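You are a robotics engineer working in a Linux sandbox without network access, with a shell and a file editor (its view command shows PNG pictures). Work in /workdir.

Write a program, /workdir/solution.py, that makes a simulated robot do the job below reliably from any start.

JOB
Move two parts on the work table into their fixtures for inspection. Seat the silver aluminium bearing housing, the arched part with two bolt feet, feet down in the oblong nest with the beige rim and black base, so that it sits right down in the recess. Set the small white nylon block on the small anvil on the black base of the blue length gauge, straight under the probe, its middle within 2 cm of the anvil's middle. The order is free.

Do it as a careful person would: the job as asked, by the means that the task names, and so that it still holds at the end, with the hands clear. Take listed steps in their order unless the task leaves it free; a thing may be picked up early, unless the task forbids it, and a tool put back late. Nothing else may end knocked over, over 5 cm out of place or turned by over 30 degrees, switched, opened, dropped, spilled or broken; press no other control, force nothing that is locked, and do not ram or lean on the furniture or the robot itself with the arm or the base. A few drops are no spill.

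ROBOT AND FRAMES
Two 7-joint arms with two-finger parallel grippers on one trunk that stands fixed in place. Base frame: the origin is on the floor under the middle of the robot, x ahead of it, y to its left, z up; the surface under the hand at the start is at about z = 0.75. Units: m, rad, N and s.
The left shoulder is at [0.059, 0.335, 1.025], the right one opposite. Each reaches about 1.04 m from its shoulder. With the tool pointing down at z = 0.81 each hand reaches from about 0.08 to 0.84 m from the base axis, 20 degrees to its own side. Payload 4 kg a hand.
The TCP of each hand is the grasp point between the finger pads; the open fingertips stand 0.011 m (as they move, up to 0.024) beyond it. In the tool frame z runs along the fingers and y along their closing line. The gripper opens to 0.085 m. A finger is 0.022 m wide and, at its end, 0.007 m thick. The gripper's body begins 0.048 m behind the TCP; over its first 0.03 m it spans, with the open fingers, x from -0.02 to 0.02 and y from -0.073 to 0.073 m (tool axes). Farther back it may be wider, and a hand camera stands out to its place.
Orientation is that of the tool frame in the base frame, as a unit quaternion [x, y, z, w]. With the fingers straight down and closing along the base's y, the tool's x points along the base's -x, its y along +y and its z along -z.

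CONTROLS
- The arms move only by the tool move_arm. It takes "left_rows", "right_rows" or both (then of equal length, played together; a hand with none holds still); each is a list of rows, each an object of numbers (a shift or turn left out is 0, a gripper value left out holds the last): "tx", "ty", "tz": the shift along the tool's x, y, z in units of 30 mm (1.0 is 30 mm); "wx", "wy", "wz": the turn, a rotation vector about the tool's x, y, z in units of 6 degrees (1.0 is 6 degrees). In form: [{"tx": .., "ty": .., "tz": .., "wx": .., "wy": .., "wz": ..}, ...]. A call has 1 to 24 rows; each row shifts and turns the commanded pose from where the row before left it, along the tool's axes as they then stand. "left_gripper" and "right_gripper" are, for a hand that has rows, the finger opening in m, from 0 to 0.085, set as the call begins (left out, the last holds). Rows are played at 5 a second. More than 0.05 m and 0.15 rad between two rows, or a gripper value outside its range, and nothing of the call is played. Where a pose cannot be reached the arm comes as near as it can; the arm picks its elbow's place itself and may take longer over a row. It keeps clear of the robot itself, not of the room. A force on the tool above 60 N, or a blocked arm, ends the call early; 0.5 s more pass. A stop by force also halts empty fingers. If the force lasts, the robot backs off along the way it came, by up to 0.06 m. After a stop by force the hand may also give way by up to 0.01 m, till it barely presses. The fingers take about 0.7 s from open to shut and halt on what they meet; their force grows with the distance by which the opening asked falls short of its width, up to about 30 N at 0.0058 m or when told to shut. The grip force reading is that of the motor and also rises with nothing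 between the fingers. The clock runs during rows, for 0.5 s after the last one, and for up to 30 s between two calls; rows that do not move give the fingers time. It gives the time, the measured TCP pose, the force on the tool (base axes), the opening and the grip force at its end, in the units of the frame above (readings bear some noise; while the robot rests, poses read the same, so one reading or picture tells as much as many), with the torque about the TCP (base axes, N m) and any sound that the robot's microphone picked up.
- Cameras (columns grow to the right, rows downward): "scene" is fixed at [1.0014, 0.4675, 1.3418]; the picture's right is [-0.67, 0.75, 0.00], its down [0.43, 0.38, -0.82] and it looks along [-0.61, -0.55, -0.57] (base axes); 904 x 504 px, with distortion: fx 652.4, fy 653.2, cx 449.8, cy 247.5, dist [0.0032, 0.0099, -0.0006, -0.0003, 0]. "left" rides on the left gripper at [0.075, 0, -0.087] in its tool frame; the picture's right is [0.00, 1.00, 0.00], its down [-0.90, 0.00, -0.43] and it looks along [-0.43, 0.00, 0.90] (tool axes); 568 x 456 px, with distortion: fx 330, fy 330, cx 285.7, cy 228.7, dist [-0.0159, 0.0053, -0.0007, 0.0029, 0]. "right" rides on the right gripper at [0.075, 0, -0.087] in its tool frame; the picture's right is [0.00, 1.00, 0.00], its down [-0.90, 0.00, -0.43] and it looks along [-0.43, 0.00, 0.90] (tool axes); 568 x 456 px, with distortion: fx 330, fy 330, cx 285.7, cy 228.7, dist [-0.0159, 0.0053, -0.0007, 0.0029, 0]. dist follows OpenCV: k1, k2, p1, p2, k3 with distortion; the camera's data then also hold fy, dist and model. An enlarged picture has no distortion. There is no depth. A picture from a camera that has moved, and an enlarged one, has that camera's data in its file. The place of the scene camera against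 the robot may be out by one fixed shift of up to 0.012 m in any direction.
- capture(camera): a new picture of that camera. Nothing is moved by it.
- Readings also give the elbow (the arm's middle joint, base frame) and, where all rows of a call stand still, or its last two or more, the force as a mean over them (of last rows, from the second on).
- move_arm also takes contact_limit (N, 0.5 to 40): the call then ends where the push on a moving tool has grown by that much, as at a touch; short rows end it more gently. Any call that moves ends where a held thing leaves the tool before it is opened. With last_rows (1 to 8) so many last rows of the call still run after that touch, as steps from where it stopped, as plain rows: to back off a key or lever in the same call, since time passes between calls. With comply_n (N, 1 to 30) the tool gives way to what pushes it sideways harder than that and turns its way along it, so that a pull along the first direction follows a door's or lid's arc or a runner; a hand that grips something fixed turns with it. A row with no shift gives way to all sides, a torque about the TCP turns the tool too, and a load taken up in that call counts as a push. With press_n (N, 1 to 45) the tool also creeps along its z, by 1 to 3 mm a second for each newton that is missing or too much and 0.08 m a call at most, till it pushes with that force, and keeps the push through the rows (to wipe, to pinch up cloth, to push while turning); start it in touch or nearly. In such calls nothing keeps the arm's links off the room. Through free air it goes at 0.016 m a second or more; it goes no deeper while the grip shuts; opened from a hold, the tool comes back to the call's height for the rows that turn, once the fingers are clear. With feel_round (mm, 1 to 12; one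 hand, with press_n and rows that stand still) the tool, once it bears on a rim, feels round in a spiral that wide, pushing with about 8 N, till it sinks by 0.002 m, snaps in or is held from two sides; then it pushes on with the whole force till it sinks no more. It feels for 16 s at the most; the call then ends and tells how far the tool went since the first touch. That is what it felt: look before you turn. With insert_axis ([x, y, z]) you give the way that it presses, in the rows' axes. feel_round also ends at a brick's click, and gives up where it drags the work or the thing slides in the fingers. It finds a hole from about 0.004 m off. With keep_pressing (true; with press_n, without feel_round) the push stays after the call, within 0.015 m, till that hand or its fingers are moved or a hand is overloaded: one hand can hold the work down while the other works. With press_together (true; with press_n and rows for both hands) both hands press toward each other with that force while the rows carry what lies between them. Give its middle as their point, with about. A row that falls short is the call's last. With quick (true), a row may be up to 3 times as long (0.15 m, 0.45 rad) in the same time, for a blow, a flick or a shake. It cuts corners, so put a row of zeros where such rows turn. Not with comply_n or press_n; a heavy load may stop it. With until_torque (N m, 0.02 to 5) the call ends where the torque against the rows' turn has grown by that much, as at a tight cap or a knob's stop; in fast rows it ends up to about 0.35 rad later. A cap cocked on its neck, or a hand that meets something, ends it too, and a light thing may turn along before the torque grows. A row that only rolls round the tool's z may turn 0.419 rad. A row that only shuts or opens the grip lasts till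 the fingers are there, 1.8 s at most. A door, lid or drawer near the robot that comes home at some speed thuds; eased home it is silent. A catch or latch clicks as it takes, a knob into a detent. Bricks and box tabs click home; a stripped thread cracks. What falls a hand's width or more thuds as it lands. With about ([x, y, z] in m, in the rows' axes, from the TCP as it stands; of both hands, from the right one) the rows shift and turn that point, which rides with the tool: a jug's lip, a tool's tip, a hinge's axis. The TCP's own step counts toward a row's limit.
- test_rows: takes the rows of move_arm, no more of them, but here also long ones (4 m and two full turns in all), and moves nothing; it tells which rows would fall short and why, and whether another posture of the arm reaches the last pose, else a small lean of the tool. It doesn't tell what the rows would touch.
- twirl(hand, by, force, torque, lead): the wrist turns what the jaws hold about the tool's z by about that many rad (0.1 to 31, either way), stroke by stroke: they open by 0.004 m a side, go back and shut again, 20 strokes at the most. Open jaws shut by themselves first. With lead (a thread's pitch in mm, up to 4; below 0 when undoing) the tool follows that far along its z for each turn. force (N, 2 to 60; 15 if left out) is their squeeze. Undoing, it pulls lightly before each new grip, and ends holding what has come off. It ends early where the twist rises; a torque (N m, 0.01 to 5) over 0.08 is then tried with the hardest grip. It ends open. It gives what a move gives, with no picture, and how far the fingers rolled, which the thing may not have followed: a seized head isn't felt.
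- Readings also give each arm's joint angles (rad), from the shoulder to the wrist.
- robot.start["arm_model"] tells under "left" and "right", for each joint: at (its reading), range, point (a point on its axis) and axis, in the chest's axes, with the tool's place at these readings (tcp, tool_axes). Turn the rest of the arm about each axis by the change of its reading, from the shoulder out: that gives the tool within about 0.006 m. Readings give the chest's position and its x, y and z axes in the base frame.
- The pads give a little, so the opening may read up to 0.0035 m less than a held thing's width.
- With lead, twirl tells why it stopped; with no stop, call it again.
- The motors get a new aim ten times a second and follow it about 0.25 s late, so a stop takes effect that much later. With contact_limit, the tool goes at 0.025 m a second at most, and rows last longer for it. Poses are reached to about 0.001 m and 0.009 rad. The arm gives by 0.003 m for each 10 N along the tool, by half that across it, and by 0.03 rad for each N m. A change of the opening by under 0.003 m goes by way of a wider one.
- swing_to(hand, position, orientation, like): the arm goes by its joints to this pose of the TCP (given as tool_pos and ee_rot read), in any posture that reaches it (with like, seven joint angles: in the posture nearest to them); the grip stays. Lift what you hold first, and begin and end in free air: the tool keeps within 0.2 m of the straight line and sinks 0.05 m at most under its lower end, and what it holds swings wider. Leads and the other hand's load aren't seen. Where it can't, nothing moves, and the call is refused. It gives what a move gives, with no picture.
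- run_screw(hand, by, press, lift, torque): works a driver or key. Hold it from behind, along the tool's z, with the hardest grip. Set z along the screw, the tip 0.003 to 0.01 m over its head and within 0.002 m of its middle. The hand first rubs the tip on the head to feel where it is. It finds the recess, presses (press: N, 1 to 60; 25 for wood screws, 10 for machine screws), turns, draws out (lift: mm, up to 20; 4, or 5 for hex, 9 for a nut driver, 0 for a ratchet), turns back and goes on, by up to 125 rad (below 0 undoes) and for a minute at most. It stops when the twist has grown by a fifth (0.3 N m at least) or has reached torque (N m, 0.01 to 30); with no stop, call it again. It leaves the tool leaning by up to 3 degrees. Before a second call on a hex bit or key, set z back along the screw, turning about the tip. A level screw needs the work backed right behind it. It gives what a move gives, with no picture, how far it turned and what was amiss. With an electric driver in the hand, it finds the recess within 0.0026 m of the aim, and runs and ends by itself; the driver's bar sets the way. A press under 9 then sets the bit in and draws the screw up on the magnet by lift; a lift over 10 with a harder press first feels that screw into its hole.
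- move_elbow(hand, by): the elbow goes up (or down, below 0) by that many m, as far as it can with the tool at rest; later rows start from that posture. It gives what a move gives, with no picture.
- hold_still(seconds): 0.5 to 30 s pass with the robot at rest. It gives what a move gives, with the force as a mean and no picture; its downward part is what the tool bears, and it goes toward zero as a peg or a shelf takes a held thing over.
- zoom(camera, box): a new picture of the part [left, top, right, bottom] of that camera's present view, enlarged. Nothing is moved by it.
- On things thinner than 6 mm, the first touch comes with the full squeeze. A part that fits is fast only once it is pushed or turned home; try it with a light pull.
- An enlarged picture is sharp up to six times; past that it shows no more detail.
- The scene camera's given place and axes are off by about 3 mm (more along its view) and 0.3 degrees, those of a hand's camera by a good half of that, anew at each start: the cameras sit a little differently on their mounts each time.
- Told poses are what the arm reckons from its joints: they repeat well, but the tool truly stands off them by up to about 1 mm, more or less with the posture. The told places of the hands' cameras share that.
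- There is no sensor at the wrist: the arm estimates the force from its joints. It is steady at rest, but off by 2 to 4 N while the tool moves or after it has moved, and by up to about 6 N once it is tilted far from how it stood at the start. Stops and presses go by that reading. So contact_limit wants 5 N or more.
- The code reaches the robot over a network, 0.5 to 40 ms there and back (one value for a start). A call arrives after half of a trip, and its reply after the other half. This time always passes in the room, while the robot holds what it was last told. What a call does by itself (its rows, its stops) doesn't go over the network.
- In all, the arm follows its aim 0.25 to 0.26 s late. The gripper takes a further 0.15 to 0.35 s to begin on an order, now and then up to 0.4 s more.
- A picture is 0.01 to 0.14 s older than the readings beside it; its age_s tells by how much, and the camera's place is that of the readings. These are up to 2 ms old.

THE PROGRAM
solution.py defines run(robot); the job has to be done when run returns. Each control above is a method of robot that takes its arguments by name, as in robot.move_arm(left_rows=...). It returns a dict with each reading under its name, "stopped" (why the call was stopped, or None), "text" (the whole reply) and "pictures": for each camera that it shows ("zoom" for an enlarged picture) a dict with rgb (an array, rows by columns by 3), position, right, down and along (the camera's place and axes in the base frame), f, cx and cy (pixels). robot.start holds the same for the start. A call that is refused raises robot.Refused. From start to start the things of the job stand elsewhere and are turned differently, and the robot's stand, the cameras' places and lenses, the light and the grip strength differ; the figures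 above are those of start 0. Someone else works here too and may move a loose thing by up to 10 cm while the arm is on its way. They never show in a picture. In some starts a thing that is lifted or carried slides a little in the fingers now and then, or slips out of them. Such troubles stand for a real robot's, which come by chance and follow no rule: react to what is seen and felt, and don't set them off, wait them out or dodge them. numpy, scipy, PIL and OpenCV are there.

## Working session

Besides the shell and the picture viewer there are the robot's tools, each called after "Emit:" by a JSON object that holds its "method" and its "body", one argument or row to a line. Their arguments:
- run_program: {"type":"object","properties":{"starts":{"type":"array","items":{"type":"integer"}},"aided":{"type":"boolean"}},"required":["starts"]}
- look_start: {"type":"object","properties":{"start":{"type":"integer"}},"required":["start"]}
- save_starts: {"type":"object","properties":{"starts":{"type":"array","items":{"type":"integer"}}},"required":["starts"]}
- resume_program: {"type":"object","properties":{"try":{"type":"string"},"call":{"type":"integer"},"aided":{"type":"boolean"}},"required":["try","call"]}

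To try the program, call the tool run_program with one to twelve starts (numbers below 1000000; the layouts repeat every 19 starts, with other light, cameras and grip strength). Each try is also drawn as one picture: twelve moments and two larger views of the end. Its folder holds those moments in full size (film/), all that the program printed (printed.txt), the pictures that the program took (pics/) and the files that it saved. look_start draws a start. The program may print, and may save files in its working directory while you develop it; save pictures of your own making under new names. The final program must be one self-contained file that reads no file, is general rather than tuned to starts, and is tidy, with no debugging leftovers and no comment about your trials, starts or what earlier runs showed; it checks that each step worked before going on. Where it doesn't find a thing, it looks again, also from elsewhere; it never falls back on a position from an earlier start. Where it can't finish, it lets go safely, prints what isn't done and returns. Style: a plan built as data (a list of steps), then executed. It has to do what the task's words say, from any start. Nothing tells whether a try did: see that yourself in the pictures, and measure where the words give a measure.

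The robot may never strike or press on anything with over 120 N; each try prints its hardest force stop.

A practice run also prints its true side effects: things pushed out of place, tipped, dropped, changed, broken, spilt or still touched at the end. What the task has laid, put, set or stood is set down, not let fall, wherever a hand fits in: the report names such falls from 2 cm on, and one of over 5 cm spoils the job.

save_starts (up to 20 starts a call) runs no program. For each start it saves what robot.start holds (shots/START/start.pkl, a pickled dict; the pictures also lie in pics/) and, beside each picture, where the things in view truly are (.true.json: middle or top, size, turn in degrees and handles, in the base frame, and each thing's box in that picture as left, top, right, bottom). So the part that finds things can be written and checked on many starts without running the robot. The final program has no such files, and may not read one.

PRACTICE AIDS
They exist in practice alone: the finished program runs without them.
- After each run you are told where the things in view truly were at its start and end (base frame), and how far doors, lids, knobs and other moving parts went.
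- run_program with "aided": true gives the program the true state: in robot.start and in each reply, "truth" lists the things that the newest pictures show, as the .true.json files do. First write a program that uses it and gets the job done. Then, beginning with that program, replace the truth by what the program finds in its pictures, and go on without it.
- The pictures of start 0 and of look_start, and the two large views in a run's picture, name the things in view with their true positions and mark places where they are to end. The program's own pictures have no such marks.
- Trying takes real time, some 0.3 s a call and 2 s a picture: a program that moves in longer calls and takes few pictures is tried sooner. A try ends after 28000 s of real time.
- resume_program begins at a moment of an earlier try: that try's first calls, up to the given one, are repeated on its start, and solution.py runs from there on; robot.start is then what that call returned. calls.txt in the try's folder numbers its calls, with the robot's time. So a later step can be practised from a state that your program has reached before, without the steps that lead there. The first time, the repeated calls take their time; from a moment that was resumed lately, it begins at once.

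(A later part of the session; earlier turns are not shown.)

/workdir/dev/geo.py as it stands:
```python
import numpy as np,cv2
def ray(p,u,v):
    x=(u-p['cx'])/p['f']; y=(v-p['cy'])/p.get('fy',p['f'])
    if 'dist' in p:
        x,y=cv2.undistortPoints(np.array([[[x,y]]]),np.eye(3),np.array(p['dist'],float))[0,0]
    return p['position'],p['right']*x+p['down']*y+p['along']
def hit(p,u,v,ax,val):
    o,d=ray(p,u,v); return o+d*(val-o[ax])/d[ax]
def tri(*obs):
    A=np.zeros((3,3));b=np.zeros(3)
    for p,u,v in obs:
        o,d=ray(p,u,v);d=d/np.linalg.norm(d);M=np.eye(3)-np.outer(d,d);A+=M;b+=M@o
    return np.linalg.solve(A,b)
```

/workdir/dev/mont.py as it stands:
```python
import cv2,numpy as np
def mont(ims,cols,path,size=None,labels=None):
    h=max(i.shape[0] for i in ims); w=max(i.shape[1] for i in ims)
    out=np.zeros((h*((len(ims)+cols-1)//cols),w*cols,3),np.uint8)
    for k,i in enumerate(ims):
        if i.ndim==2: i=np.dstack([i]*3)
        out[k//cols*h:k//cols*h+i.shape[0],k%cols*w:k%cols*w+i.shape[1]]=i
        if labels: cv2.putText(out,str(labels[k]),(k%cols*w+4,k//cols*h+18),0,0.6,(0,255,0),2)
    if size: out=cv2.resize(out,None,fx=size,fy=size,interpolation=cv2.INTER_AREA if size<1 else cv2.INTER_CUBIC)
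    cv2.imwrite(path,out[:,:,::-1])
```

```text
truly, at the start (base frame, m): aluminium bearing housing middle [0.516, 0.26, 0.775], turned -150.0 degrees; housing nest top [0.58, -0.07, 0.762], turned -90.0 degrees; housing nest middle [0.58, -0.07, 0.761], turned -90.0 degrees; white nylon block middle [0.853, 0.052, 0.758], turned 14.0 degrees; gauge anvil top [0.65, -0.235, 0.785], turned -90.0 degrees; gauge probe middle [0.65, -0.235, 0.975], slid to 0.0 (shut 0.0, open 0.11); white measure button middle [0.556, -0.27, 0.776], slid to -0.0 (shut 0.0, open 0.004); green wheel button middle [0.565, -0.395, 0.814], slid to -0.0 (shut 0.0, open 0.004); rusty spigot middle [0.68, 0.232, 0.765], turned -90.0 degrees; red stop button middle [0.565, -0.45, 0.814], slid to -0.0 (shut 0.0, open 0.004); blue cycle button middle [0.565, -0.505, 0.814], slid to -0.0 (shut 0.0, open 0.004); yellow reset button middle [0.624, -0.505, 0.814], slid to -0.0 (shut 0.0, open 0.004); steel spigot middle [0.67, 0.022, 0.765], turned -90.0 degrees; steel spigot middle [0.722, 0.507, 0.783], turned -90.0 degrees; hatch switch middle [0.565, -0.575, 0.822], turned to 0.0 degrees (shut 0.0, open 90.0); main switch middle [0.662, -0.575, 0.821], turned to 90.0 degrees (shut 0.0, open 90.0)
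truly, at the end (base frame, m): aluminium bearing housing middle [0.58, -0.07, 0.795], turned 91.0 degrees; housing nest top [0.58, -0.07, 0.762], turned -90.0 degrees; housing nest middle [0.58, -0.07, 0.761], turned -90.0 degrees; white nylon block middle [0.651, -0.235, 0.793], turned -39.0 degrees; gauge anvil top [0.65, -0.235, 0.785], turned -90.0 degrees; steel spigot middle [0.67, 0.022, 0.765], turned -90.0 degrees; gauge probe middle [0.65, -0.235, 0.975], slid to 0.0 (shut 0.0, open 0.11); white measure button middle [0.556, -0.27, 0.776], slid to -0.0 (shut 0.0, open 0.004); rusty spigot middle [0.68, 0.232, 0.765], turned -90.0 degrees; green wheel button middle [0.565, -0.395, 0.814], slid to -0.0 (shut 0.0, open 0.004); red stop button middle [0.565, -0.45, 0.814], slid to -0.0 (shut 0.0, open 0.004); blue cycle button middle [0.565, -0.505, 0.814], slid to -0.0 (shut 0.0, open 0.004); hatch switch middle [0.565, -0.575, 0.822], turned to 0.0 degrees (shut 0.0, open 90.0); yellow reset button middle [0.624, -0.505, 0.814], slid to -0.0 (shut 0.0, open 0.004); chuck switch middle [0.565, -0.655, 0.822], turned to 0.0 degrees (shut 0.0, open 90.0); main switch middle [0.662, -0.575, 0.821], turned to 90.0 degrees (shut 0.0, open 90.0)
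truly, parts that move: gauge probe slides from 0 (shut) to 110 (open) mm: 0 at the start, 0 to 0 on the way, 0 at the end; white measure button slides from 0 (shut) to 4 (open) mm: -0 at the start, -0 to -0 on the way, -0 at the end; green wheel button slides from 0 (shut) to 4 (open) mm: -0 at the start, -0 to -0 on the way, -0 at the end; red stop button slides from 0 (shut) to 4 (open) mm: -0 at the start, -0 to -0 on the way, -0 at the end; blue cycle button slides from 0 (shut) to 4 (open) mm: -0 at the start, -0 to -0 on the way, -0 at the end; yellow reset button slides from 0 (shut) to 4 (open) mm: -0 at the start, -0 to -0 on the way, -0 at the end; hatch switch turns from 0 (shut) to 90 (open) degrees: 0 at the start, 0 to 0 on the way, 0 at the end; main switch turns from 0 (shut) to 90 (open) degrees: 90 at the start, 90 to 90 on the way, 90 at the end
6.0 0 rel [  2.   -0.7 -20.9]
61.8 l carry -> [ 0.58  -0.068  0.836] [-90.  20.] err [ 0.1 -0.3  0.5] [0.2 0.2] q [ 0.1  1.2 -1.2  1.2  0.9  1.   0.5] el 1.1891 F [-1.1 -0.1 -1.3] w 0.036 
   TRUE aluminium bearing housing [0.58, -0.072, 0.815] 90.0 0 rel [  3.8  -0.1 -21.3]
63.3 l low -> [ 0.58  -0.068  0.823] [-90.  20.] err [0.1 0.5 0.2] [-0.2 -0.1] q [ 0.1  1.2 -1.1  1.2  0.9  1.   0.5] el 1.1822 F [-0.3 -0.1  0.1] w 0.036 
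   TRUE aluminium bearing housing [0.58, -0.071, 0.802] 90.0 0 rel [  3.6  -0.1 -21. ]
64.2 l fix -> [ 0.58  -0.066  0.823] [-90.  20.] err [-0.1 -0.2  0.2] [-0.2 -0.1] q [ 0.1  1.2 -1.1  1.2  0.9  1.   0.5] el 1.1831 F [-0.5 -0.4 -1.3] w 0.036 
   TRUE aluminium bearing housing [0.579, -0.07, 0.802] 90.0 0 rel [  3.4  -1.  -21.2]
65.2 l fix -> [ 0.581 -0.067  0.823] [-90.  20.] err [ 0.   0.  -0.5] [ 0.3 -0. ] q [ 0.1  1.2 -1.1  1.2  0.9  1.   0.5] el 1.1831 F [-1.3  0.1 -1. ] w 0.036 
   TRUE aluminium bearing housing [0.58, -0.07, 0.802] 90.0 0 rel [  3.4  -1.  -20.7]
67.2 l insert -> [ 0.581 -0.067  0.806] [-90.  20.] err [ 0.8 -0.6 12.2] [-0.   0.2] q [ 0.1  1.2 -1.1  1.2  0.9  1.   0.5] el 1.181 F [-2.3 -0.1 -0.8] w 0.036 {'stopped': "stopped in row 8 (left hand): the force on the tool changed by as much as was asked; the commanded pose now lies on the row's line, as far along as the tool got", 'stopped in row 8 (left hand)': "the force on the tool changed by as much as was asked; the commanded pose now lies on the row's line, as far along as the tool got"}
   TRUE aluminium bearing housing [0.581, -0.071, 0.797] 90.0 0 rel [  3.8  -0.8 -20.9]
68.9 l grip 0.058 f=0.0 q [ 0.1  1.2 -1.1  1.2  0.9  1.   0.5] el 1.179 F [-1.8 -0.6  1.1] w 0.0584 
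   TRUE aluminium bearing housing [0.58, -0.07, 0.795] 91.0 6 rel [  3.6  -1.6 -22.9]
70.0 l up -> [ 0.58  -0.048  0.868] [-90.  20.] err [-0.5 -0.2 -0.2] [-0.2  0.1] q [ 0.   1.1 -1.2  1.2  0.8  1.1  0.5] el 1.212 F [-1.  -0.5 -0.4] w 0.0584 
71.7 l grip 0.085 f=0.1 q [ 0.   1.1 -1.2  1.2  0.8  1.1  0.5] el 1.2118 F [-1.4 -0.1  0.2] w 0.0851 
   TRUE aluminium bearing housing [0.58, -0.07, 0.795] 91.0 6 rel [ 21.8   0.6 -72.6]
............................................................
............................................................
............................................................
............................................................
............................................................
............................................................

start 18: the program ran to its end; ended at 40 s after 30 calls; force stops 0; side effects: none; picture: runs/004_start18/film.png
truly, at the start (base frame, m): aluminium bearing housing middle [0.55, 0.229, 0.775], turned -177.0 degrees; housing nest top [0.63, -0.02, 0.762], turned -90.0 degrees; housing nest middle [0.63, -0.02, 0.761], turned -90.0 degrees; white nylon block middle [0.97, 0.279, 0.758], turned 72.0 degrees; gauge anvil top [0.7, -0.185, 0.785], turned -90.0 degrees; gauge probe middle [0.7, -0.185, 0.975], slid to 0.0 (shut 0.0, open 0.11); rusty spigot middle [0.621, 0.35, 0.765], turned -90.0 degrees; white measure button middle [0.606, -0.22, 0.776], slid to -0.0 (shut 0.0, open 0.004); steel spigot middle [0.611, 0.14, 0.765], turned -90.0 degrees; red stop button middle [0.615, -0.4, 0.814], slid to -0.0 (shut 0.0, open 0.004); blue cycle button middle [0.615, -0.455, 0.814], slid to -0.0 (shut 0.0, open 0.004)
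truly, at the end (base frame, m): aluminium bearing housing middle [0.63, -0.02, 0.787], turned 90.0 degrees; housing nest top [0.63, -0.02, 0.762], turned -90.0 degrees; housing nest middle [0.63, -0.02, 0.761], turned -90.0 degrees; white nylon block middle [0.97, 0.279, 0.758], turned 72.0 degrees; gauge anvil top [0.7, -0.185, 0.785], turned -90.0 degrees; steel spigot middle [0.611, 0.14, 0.765], turned -90.0 degrees; gauge probe middle [0.7, -0.185, 0.975], slid to 0.0 (shut 0.0, open 0.11); white measure button middle [0.606, -0.22, 0.776], slid to -0.0 (shut 0.0, open 0.004); green wheel button middle [0.615, -0.345, 0.814], slid to -0.0 (shut 0.0, open 0.004); rusty spigot middle [0.621, 0.35, 0.765], turned -90.0 degrees; blue cycle button middle [0.615, -0.455, 0.814], slid to -0.0 (shut 0.0, open 0.004); hatch switch middle [0.615, -0.525, 0.822], turned to 0.0 degrees (shut 0.0, open 90.0); chuck switch middle [0.615, -0.605, 0.822], turned to 0.0 degrees (shut 0.0, open 90.0); yellow reset button middle [0.674, -0.455, 0.814], slid to -0.0 (shut 0.0, open 0.004)
truly, parts that move: gauge probe slides from 0 (shut) to 110 (open) mm: 0 at the start, 0 to 0 on the way, 0 at the end; white measure button slides from 0 (shut) to 4 (open) mm: -0 at the start, -0 to -0 on the way, -0 at the end; red stop button slides from 0 (shut) to 4 (open) mm: -0 at the start, -0 to -0 on the way, -0 at the end; blue cycle button slides from 0 (shut) to 4 (open) mm: -0 at the start, -0 to -0 on the way, -0 at the end; hatch switch turns from 0 (shut) to 90 (open) degrees: 0 at the start, 0 to 0 on the way, 0 at the end; yellow reset button slides from 0 (shut) to 4 (open) mm: -0 at the start, -0 to -0 on the way, -0 at the end; green wheel button slides from 0 (shut) to 4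 (open) mm: -0 at the start, -0 to -0 on the way, -0 at the end; chuck switch turns from 0 (shut) to 90 (open) degrees: 0 at the start, 0 to 0 on the way, 0 at the end
 0.5  0.2 -0.8] el 1.365 F [-2.3 -0.3  0.4] w 0.0361 
   TRUE aluminium bearing housing [0.55, 0.23, 0.775] -176.0 0 rel [  2.5   0.7 -21.7]
26.0 l lift -> [0.548 0.229 0.836] [ 3. 20.] err [-0.1  0.2 -0.6] [-0.1 -0.2] q [ 0.2  0.5 -0.1  2.   0.5  0.3 -0.8] el 1.3842 F [-1.9 -0.9 -2.4] w 0.0361 
   TRUE aluminium bearing housing [0.55, 0.23, 0.813] -177.0 0 rel [  2.1   0.8 -22.2]
29.4 l carry -> [ 0.63  -0.018  0.836] [-90.  20.] err [ 0.1 -0.7 -1.2] [0.  0.1] q [ 0.   1.1 -0.9  1.1  0.6  1.   0.8] el 1.2072 F [-2.3 -0.3 -2.3] w 0.0361 
   TRUE aluminium bearing housing [0.63, -0.02, 0.813] 90.0 0 rel [  1.4  -0.1 -21.6]
30.7 l low -> [ 0.63  -0.018  0.823] [-90.  20.] err [0.4 0.  0.8] [ 0.  -0.4] q [ 0.   1.1 -0.9  1.1  0.6  1.   0.8] el 1.203 F [-2.5  1.  -2.1] w 0.0361 
   TRUE aluminium bearing housing [0.63, -0.02, 0.802] 90.0 0 rel [  2.1  -0.4 -21.6]
31.6 l fix -> [ 0.63  -0.018  0.824] [-90.  20.] err [0.  0.  0.3] [0.  0.1] q [ 0.   1.1 -0.9  1.1  0.6  1.   0.8] el 1.202 F [-2.1  0.3 -3. ] w 0.0361 
   TRUE aluminium bearing housing [0.63, -0.02, 0.802] 90.0 0 rel [  2.1  -0.4 -21.9]
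32.6 l fix -> [ 0.63  -0.018  0.824] [-90.  20.] err [-0.1  0.  -0.1] [0.  0.1] q [ 0.   1.1 -0.9  1.1  0.6  1.   0.8] el 1.202 F [-2.5  0.1 -3.1] w 0.0361 
   TRUE aluminium bearing housing [0.63, -0.02, 0.802] 90.0 0 rel [  2.1  -0.3 -21.8]
35.1 l insert -> [ 0.63  -0.018  0.807] [-90.  20.] err [ 0.5 -0.4  1.9] [ 0.  -0.1] q [ 0.   1.2 -0.9  1.1  0.6  1.   0.8] el 1.1939 F [-1.  -0.6  0.7] w 0.0361 
   TRUE aluminium bearing housing [0.63, -0.02, 0.787] 90.0 0 rel [  1.7  -0.8 -21.7]
37.1 l grip 0.058 f=0.1 q [ 0.   1.2 -0.9  1.1  0.6  1.   0.8] el 1.1939 F [-1.3 -0.6 -1.5] w 0.0589 
   TRUE aluminium bearing housing [0.63, -0.02, 0.787] 90.0 0 rel [  2.   -0.8 -21.7]
38.2 l up -> [0.63  0.002 0.868] [-90.  20.] err [-1.  0. -2.] [-0.1 -0. ] q [-0.   1.1 -1.   1.1  0.6  1.1  0.8] el 1.2282 F [-2.5  0.5  0.2] w 0.0589 
39.9 l grip 0.085 f=0.0 q [-0.   1.1 -1.   1.1  0.6  1.1  0.8] el 1.2282 F [-2.3  0.3  0.7] w 0.0851 
   TRUE aluminium bearing housing [0.63, -0.02, 0.787] 90.0 0 rel [ 22.    1.  -78.9]
............................................................
............................................................
............................................................
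............................................................
............................................................
............................................................
```

```bash
cd /workdir; f(){ grep -v '^$' runs/004_start$1/printed.txt | sed 's/aluminium bearing //; s/white nylon //; s/  */ /g' | sed -E 's/ q \[[^]]*\] el [0-9.]+//; s/-> .*\] F/F/' | cut -c1-110; }; f 11 | sed -n '12,44p'; echo; f 9 | grep -A1 -E 'lift|stop|stage|pre|carry|set' | grep -v '^--'; echo; f 18 | sed -n 6,7p; grep -c 'left the tool' runs/004_*/printed.txt | tr '\n' ' '; grep -o -E '^[0-9.]+ l [a-z0-9]+ -> .*el' runs/004_start6/printed.txt | sed -E 's/err.*q/q/; s/  */ /g' | sed -n '4,16p'
```

```text
26.2 l grip 0.0 f=41.9 F [0.3 2.7 1.4] w 0.0339 
 TRUE block [0.923, 0.076, 0.758] -85.0 0 rel [ 8.9 0. -16.2]
27.8 l lift F [1.7 3.2 1.3] w 0.0339 
 TRUE block [0.922, 0.077, 0.798] -84.0 10 rel [ 9.6 0.2 -21.2]
place clear [np.float64(0.0129), np.float64(0.0129), np.float64(0.0129)] 0.59284599938894
30.6 l pre F [1. 1.9 2. ] w 0.0339 
 TRUE block [0.75, -0.076, 0.805] -122.0 13 rel [ 9.9 -0.4 -21.4]
32.9 l in F [ 0.6 1.3 -0.5] w 0.0 {'stopped': 'stopped in row 2 (left hand): the held thing left the tool; the
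 TRUE block [0.76, -0.09, 0.76] -116.0 6 rel [ 5.6 24.8 -66.2]
39.1 l set F [0.8 3.3 1.6] w 0.0 
 TRUE block [0.76, -0.09, 0.76] -116.0 6 rel [-32.7 87.3 -52.8]
40.8 l grip 0.054000000000000006 f=0.0 F [1.8 3.4 1. ] w 0.0543 
 TRUE block [0.76, -0.09, 0.76] -116.0 6 rel [-32.5 87.4 -53. ]
42.3 l out F [0.1 0.8 0.7] w 0.0543 
43.4 l out F [1. 1.4 1.2] w 0.0852 
 TRUE block [0.76, -0.09, 0.76] -116.0 6 rel [ 57.2 86.9 -103.7]
45.2 l out F [0.6 1.2 1.9] w 0.0852 
grasp [ 0.75 0.2556 0.7958 -0.3142 0.3491] 0.5981990638205228 0.6745555510994911
48.3 l hover F [ 0.2 -0.1 -0.9] w 0.0852 
 TRUE housing [0.752, 0.255, 0.775] -18.0 0 rel [ 2.7 -0.5 -131. ]
49.4 l hover2 F [-0.9 2. -0.2] w 0.0585 
 TRUE housing [0.752, 0.255, 0.775] -18.0 0 rel [ 2.2 0.4 -70.7]
52.1 l down F [1.1 0.9 0.1] w 0.0585 
53.8 l grip 0.0 f=41.8 F [0.3 2. 0.5] w 0.036 
 TRUE housing [0.752, 0.255, 0.775] -18.0 0 rel [ 1.9 -0. -21.1]
55.1 l lift F [ 0.3 1.4 -3. ] w 0.036 
 TRUE housing [0.752, 0.255, 0.815] -19.0 0 rel [ 1.9 -0.1 -21.3]
58.3 l carry F [-0.5 1.1 1.2] w 0.0363 
 TRUE housing [0.682, -0.009, 0.797] -88.0 5 rel [ -9.3 1. -40.5]
59.8 l low F [-1.4 3.7 20.5] w 0.0363 
 TRUE housing [0.683, -0.009, 0.797] -88.0 4 rel [ -9.5 1. -39.8]
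60.7 l fix F [ 1.2 4.7 17.8] w 0.0363 
 TRUE housing [0.682, -0.018, 0.797] -88.0 3 rel [ -9.1 1.1 -39.6]

27.4 l lift F [ 1.5 -1. 0.1] w 0.0 {'stopped': 'stopped in row 4 (left hand): the held thing left the tool; th
29.5 l grip 0.085 f=0.1 F [ 1.5 -0.5 -0.4] w 0.0853 
37.4 l lift F [ 1.4 -1.8 -2. ] w 0.0423 
 TRUE block [0.681, -0.164, 0.803] 146.0 0 rel [ 2.7 0.2 -20.9]
39.3 l stage F [ 1.2 -1.4 -1.6] w 0.042 
41.9 l set F [ 1.4 -0.9 3.2] w 0.042 
43.4 l grip 0.062 f=0.1 F [ 1.4 -0.3 -1.3] w 0.0621 
54.5 l lift F [ 2.3 -0.8 -2.9] w 0.042 
 TRUE block [0.721, -0.045, 0.795] 148.0 13 rel [ 10.3 0.2 -24.5]
56.4 l pre F [ 2.5 -0.7 -2.6] w 0.042 
 TRUE block [0.65, -0.175, 0.804] 138.0 14 rel [ 10.5 0.1 -25.1]
63.3 l set F [ 3. -1. 3.6] w 0.042 
 TRUE block [0.651, -0.285, 0.796] 138.0 12 rel [ 9.7 0.2 -25. ]
84.3 l lift F [ 0.7 -1.2 0.3] w 0.0 
86.4 l grip 0.085 f=0.0 F [ 0.9 -0.5 -0.4] w 0.0847 
101.2 l lift F [ 2.1 -0.7 -2.8] w 0.036 
 TRUE housing [0.699, 0.222, 0.815] -69.0 0 rel [ 3.4 -0.6 -33.6]
104.9 l carry F [ 0.3 -1.1 -2.6] w 0.036 
 TRUE housing [0.579, -0.121, 0.814] -90.0 0 rel [ 3.1 -0.1 -33.7]

no grasp
grasp [0.548 0.2289 0.7958 0.0524 0.3491] 0.4054186309238469 0.6279329250552385
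runs/004_start1/printed.txt:0 runs/004_start11/printed.txt:1 runs/004_start14/printed.txt:0 runs/004_start15/printed.txt:0 runs/004_start17/printed.txt:0 runs/004_start18/printed.txt:0 runs/004_start2/printed.txt:0 runs/004_start5/printed.txt:0 runs/004_start6/printed.txt:0 runs/004_start9/printed.txt:1 17.4 l back -> [0.55 0.1 1.1 ] [-20. 30.] q [ 0.5 0.2 0.1 1.6 0.1 0.8 -0.1] el
20.0 l hover -> [ 0.71 -0.005 0.874] [-67. 60.] q [-0.4 1.3 -1.1 1.4 0.1 0.2 1.2] el
21.1 l hover2 -> [ 0.71 -0.005 0.814] [-67. 60.] q [-0.3 1.4 -1.1 1.4 0.2 0.2 1.2] el
23.5 l down -> [ 0.71 -0.005 0.774] [-67. 60.] q [-0.3 1.5 -1.1 1.4 0.2 0.2 1.3] el
26.6 l lift -> [ 0.71 -0.005 0.819] [-67. 60.] q [-0.3 1.4 -1.1 1.4 0.2 0.2 1.2] el
29.0 l pre -> [ 0.643 -0.169 0.822] [-41. 60.] q [ 0.3 1.2 -0.7 1.6 -0.4 -0.7 1. ] el
34.2 l in -> [ 0.643 -0.279 0.822] [-41. 60.] q [ 0.5 1.2 -0.7 1.3 -0.6 -0.6 1.1] el
35.9 l set -> [ 0.643 -0.279 0.809] [-41. 60.] q [ 0.5 1.2 -0.7 1.3 -0.6 -0.6 1.1] el
39.0 l out -> [ 0.613 -0.252 0.83 ] [-41. 60.] q [ 0.5 1.2 -0.7 1.5 -0.6 -0.7 1. ] el
40.1 l out -> [ 0.576 -0.219 0.86 ] [-41. 60.] q [ 0.4 1.1 -0.7 1.7 -0.6 -0.8 1. ] el
41.9 l out -> [ 0.493 -0.146 0.96 ] [-41. 60.] q [ 0.3 0.7 -0.9 2. -0.7 -0.8 0.9] el
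45.0 l hover -> [0.626 0.171 0.906] [-14. 20.] q [-0.3 0.8 -0.9 1.6 -2.2 -0.8 2.4] el
46.1 l hover2 -> [0.626 0.171 0.846] [-14. 20.] q [-0.2 0.8 -0.8 1.7 -2.1 -0.7 2.3] el
```

```bash
cd /workdir/dev; cat > dims.py <<'E'
from geo import *
import pickle
from scipy.optimize import least_squares
from scipy.ndimage import gaussian_filter1d
from scipy.signal import find_peaks
np.set_printoptions(precision=2,suppress=True,linewidth=200)
def proj(p,X):
    d=X-p['position']; z=d@p['along']; x=d@p['right']/z; y=d@p['down']/z
    if 'dist' in p:
        k1,k2,p1,p2,k3=p['dist']; r=x*x+y*y; s=1+k1*r+k2*r*r
        x,y=x*s+2*p1*x*y+p2*(r+2*x*x),y*s+p1*(r+2*y*y)+2*p2*x*y
    return np.stack([p['cx']+p['f']*x,p['cy']+p['f']*y],-1)
def scan(p,a,b,th=0.02):
    t=np.linspace(0,1,2000); X=np.array(a)+t[:,None]*(np.array(b)-a); uv=proj(p,X).astype('f4')
    g=np.log(p['rgb'].astype('f4').mean(2)+10); v=cv2.remap(g,uv[None,:,0],uv[None,:,1],cv2.INTER_CUBIC,borderMode=cv2.BORDER_REPLICATE)[0]
    s=2000/np.linalg.norm(uv[0]-uv[-1]); d=gaussian_filter1d(v,s*.8,order=1)*s
    k,_=find_peaks(abs(d),th); return X[k],d[k]
P=pickle.load(open('../runs/002_start0/P.pkl','rb'))
N=np.array([.58,-.12,0])
for k in ('n1','n1z','n2z'):
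  for a,b,ax in (((-.05,.01,.771),(.05,.01,.771),0),((.008,-.08,.771),(.008,.08,.771),1),((-.026,-.08,.771),(-.026,.08,.771),1)):
    X,d=scan(P[k],N+a,N+b,.06); print(k,ax,[(round((x[ax]-N[ax])*1000,1).item(),round(float(e),2)) for x,e in zip(X,d)])
for run in ('003_start16','004_start5','004_start14'):
    Q={p['tag']:p for p in pickle.load(open(f'../runs/{run}/P.pkl','rb'))}
    N=np.array(Q['h8']['truth']['housing nest_top']['top']); N[2]=0
    for k in ('h7','h8'):
      for a,b,ax in (((-.05,-.041,.771),(.05,-.041,.771),0),((.0,-.08,.771),(.0,.08,.771),1)):
        X,d=scan(Q[k]['pic'],N+a,N+b,.06); print(run,k,ax,[round((x[ax]-N[ax])*1000,1).item() for x,e in zip(X,d)])
    A=np.array(Q['b4']['truth']['gauge anvil_top']['top'])
    for a,b,ax in (((-.03,0,0),(.03,0,0),0),((0,-.03,0),(0,.03,0),1)):
        X,d=scan(Q['b4']['pic'],A+a,A+b,.05); print('ring',(X-A)[:,ax]*1000)
# orthophotos of the gauge front
from mont import mont
ims=[]
for run,tags in (('004_start5',('s2','s3','b6')),('004_start14',('s1','s3','b6'))):
    Q={p['tag']:p for p in pickle.load(open(f'../runs/{run}/P.pkl','rb'))}
    A=np.array(Q['b4']['truth']['gauge anvil_top']['top'])
    for t in tags:
        x,y=np.meshgrid(np.arange(-.14,.04,.0004),np.arange(-.12,.08,.0004)); X=np.stack([x+A[0],y+A[1],x*0+.772],-1)
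        uv=proj(Q[t]['pic'],X).astype('f4'); im=cv2.remap(Q[t]['pic']['rgb'],uv[...,0],uv[...,1],cv2.INTER_CUBIC)
        im[::50,::3]=(255,0,0); im[::3,::50]=(255,0,0); ims.append(im)
mont(ims,3,'a.png')
E
python3 dims.py
```

```text
n1 0 [(-43.7, -0.14), (-41.6, 0.26), (-40.2, -0.22), (-35.3, 0.45), (-33.3, 0.19), (-19.1, -0.68), (13.9, 0.37), (18.0, 0.24), (32.1, -0.54), (33.8, 0.16)]
n1 1 [(-65.3, 0.21), (-64.0, -0.17), (-59.0, 0.57), (-44.9, -0.32), (-42.7, -0.44), (-40.8, 0.06), (-39.7, 0.07), (42.1, -0.1), (44.1, 0.38), (46.4, 0.38), (60.5, -0.65), (66.8, 0.19)]
n1 1 [(-59.1, 0.6), (-45.4, -0.18), (-44.1, 0.2), (45.6, -0.19), (46.9, 0.18), (60.6, -0.5), (67.0, 0.14)]
n1z 0 [(-43.7, -0.11), (-42.3, -0.11), (-41.5, 0.29), (-40.6, -0.25), (-35.0, 0.43), (-33.2, 0.13), (-19.1, -0.6), (14.2, 0.36), (18.1, 0.14), (32.2, -0.59), (33.1, 0.25)]
n1z 1 [(-65.0, 0.18), (-64.3, -0.14), (-58.9, 0.54), (-44.9, -0.21), (-42.9, -0.4), (44.3, 0.34), (46.3, 0.3), (60.4, -0.56), (66.6, 0.17)]
n1z 1 [(-65.4, -0.06), (-64.9, 0.07), (-58.9, 0.58), (-45.0, -0.13), (-44.2, 0.15), (46.0, -0.25), (46.7, 0.21), (60.4, -0.53), (66.1, -0.11), (66.6, 0.24), (67.2, -0.07)]
n2z 0 [(-44.6, -0.17), (-42.0, 0.3), (-41.0, -0.29), (-35.4, 0.44), (-33.0, 0.12), (-18.9, -0.64), (12.9, 0.38), (18.2, 0.15), (32.4, -0.33)]
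n2z 1 [(-64.3, -0.08), (-63.7, 0.29), (-63.0, -0.08), (-58.7, 0.48), (-44.8, -0.21), (-42.1, -0.42), (43.7, 0.31), (46.5, 0.23), (60.5, -0.66), (65.3, 0.2)]
n2z 1 [(-63.6, 0.09), (-58.7, 0.58), (-44.9, -0.13), (-44.1, 0.18), (46.1, -0.27), (46.9, 0.19), (60.6, -0.55), (65.5, 0.17)]
003_start16 h7 0 [-38.8, -38.3, -34.6, -21.8, -20.7, 17.0, 17.7, 30.7, 35.0, 35.4]
003_start16 h7 1 [-59.2, -58.1, -57.6, -44.2, -43.9, -43.3, -42.3, -35.4, -34.2, -33.6, -32.1, -31.6, -30.5, -29.1, -22.9, -22.5, -21.5, -11.2, -5.6, 0.9, 8.0, 47.5]
003_start16 h8 0 [-39.6, -38.9, -38.3, -34.7, -20.9, -20.0, 16.2, 17.0, 30.8, 35.2, 35.6, 36.1, 38.2]
003_start16 h8 1 [-63.9, -61.6, -60.9, -58.5, -57.2, -43.5, -42.7, -41.8, -35.3, -34.5, -33.3, -31.6, -30.1, -23.3, -20.4, -16.4, -11.4, -6.1, 26.2, 30.6, 33.4, 34.5, 35.2, 36.0, 37.7, 38.8, 40.7, 47.3, 47.7, 48.7, 61.4, 62.1, 64.4, 65.3, 67.8]
ring [-25.23 -23.97  17.12  18.5 ]
ring [-19.19 -17.33  23.13  24.69]
004_start5 h7 0 [-35.9, -35.4, -31.7, -18.2, -17.4, 18.0, 18.6, 32.0, 35.6, 36.4]
004_start5 h7 1 [-57.5, -56.9, -43.5, -42.5, -41.7, -35.7, -34.8, -30.9, -30.0, -29.3, -23.6, -22.6, -18.6, -15.3, -10.4, -4.5, 1.2, 39.6, 41.3]
004_start5 h8 0 [-36.2, -35.5, -31.9, -18.2, -17.3, 17.4, 18.2, 19.0, 32.6, 36.3, 37.6]
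004_start5 h8 1 [-62.2, -61.5, -58.9, -57.3, -56.6, -43.1, -42.2, -35.5, -34.3, -30.3, -29.4, -23.3, -20.5, -11.9, -6.7, 19.8, 25.1, 29.3, 32.1, 33.4, 34.1, 37.7, 38.6, 39.9, 46.4, 47.3, 60.1, 61.7, 63.8, 64.7, 66.6]
ring [-21.   -19.67  19.49  21.24]
ring [-16.34 -14.51  26.16  27.84]
004_start14 h7 0 [-43.2, -37.6, -37.1, -33.5, -19.5, -18.5, 18.8, 19.5, 33.6, 34.3, 34.8, 35.7, 37.0, 37.6, 38.1, 39.2, 40.7, 48.5]
004_start14 h7 1 [-47.9, -47.3, -46.4, -40.0, -38.8, -34.5, -33.6, -27.0, -26.2, -22.0, -18.7, -7.2, -1.2, 29.4, 35.8, 40.0, 41.7]
004_start14 h8 0 [-37.9, -33.5, -19.5, -18.5, 18.5, 19.5, 33.3, 36.5, 38.6, 39.7, 41.5]
004_start14 h8 1 [-64.4, -62.9, -62.1, -48.5, -47.5, -40.5, -39.8, -39.0, -34.9, -34.1, -27.7, -16.3, -11.1, 22.1, 26.6, 29.7, 30.9, 31.7, 35.5, 36.3, 37.6, 44.3, 45.5, 58.6, 60.2, 62.5, 63.3, 65.4]
ring [-23.46 -21.93  20.22  21.93]
ring [-27.12 -24.72   6.05  17.69  19.55]
```

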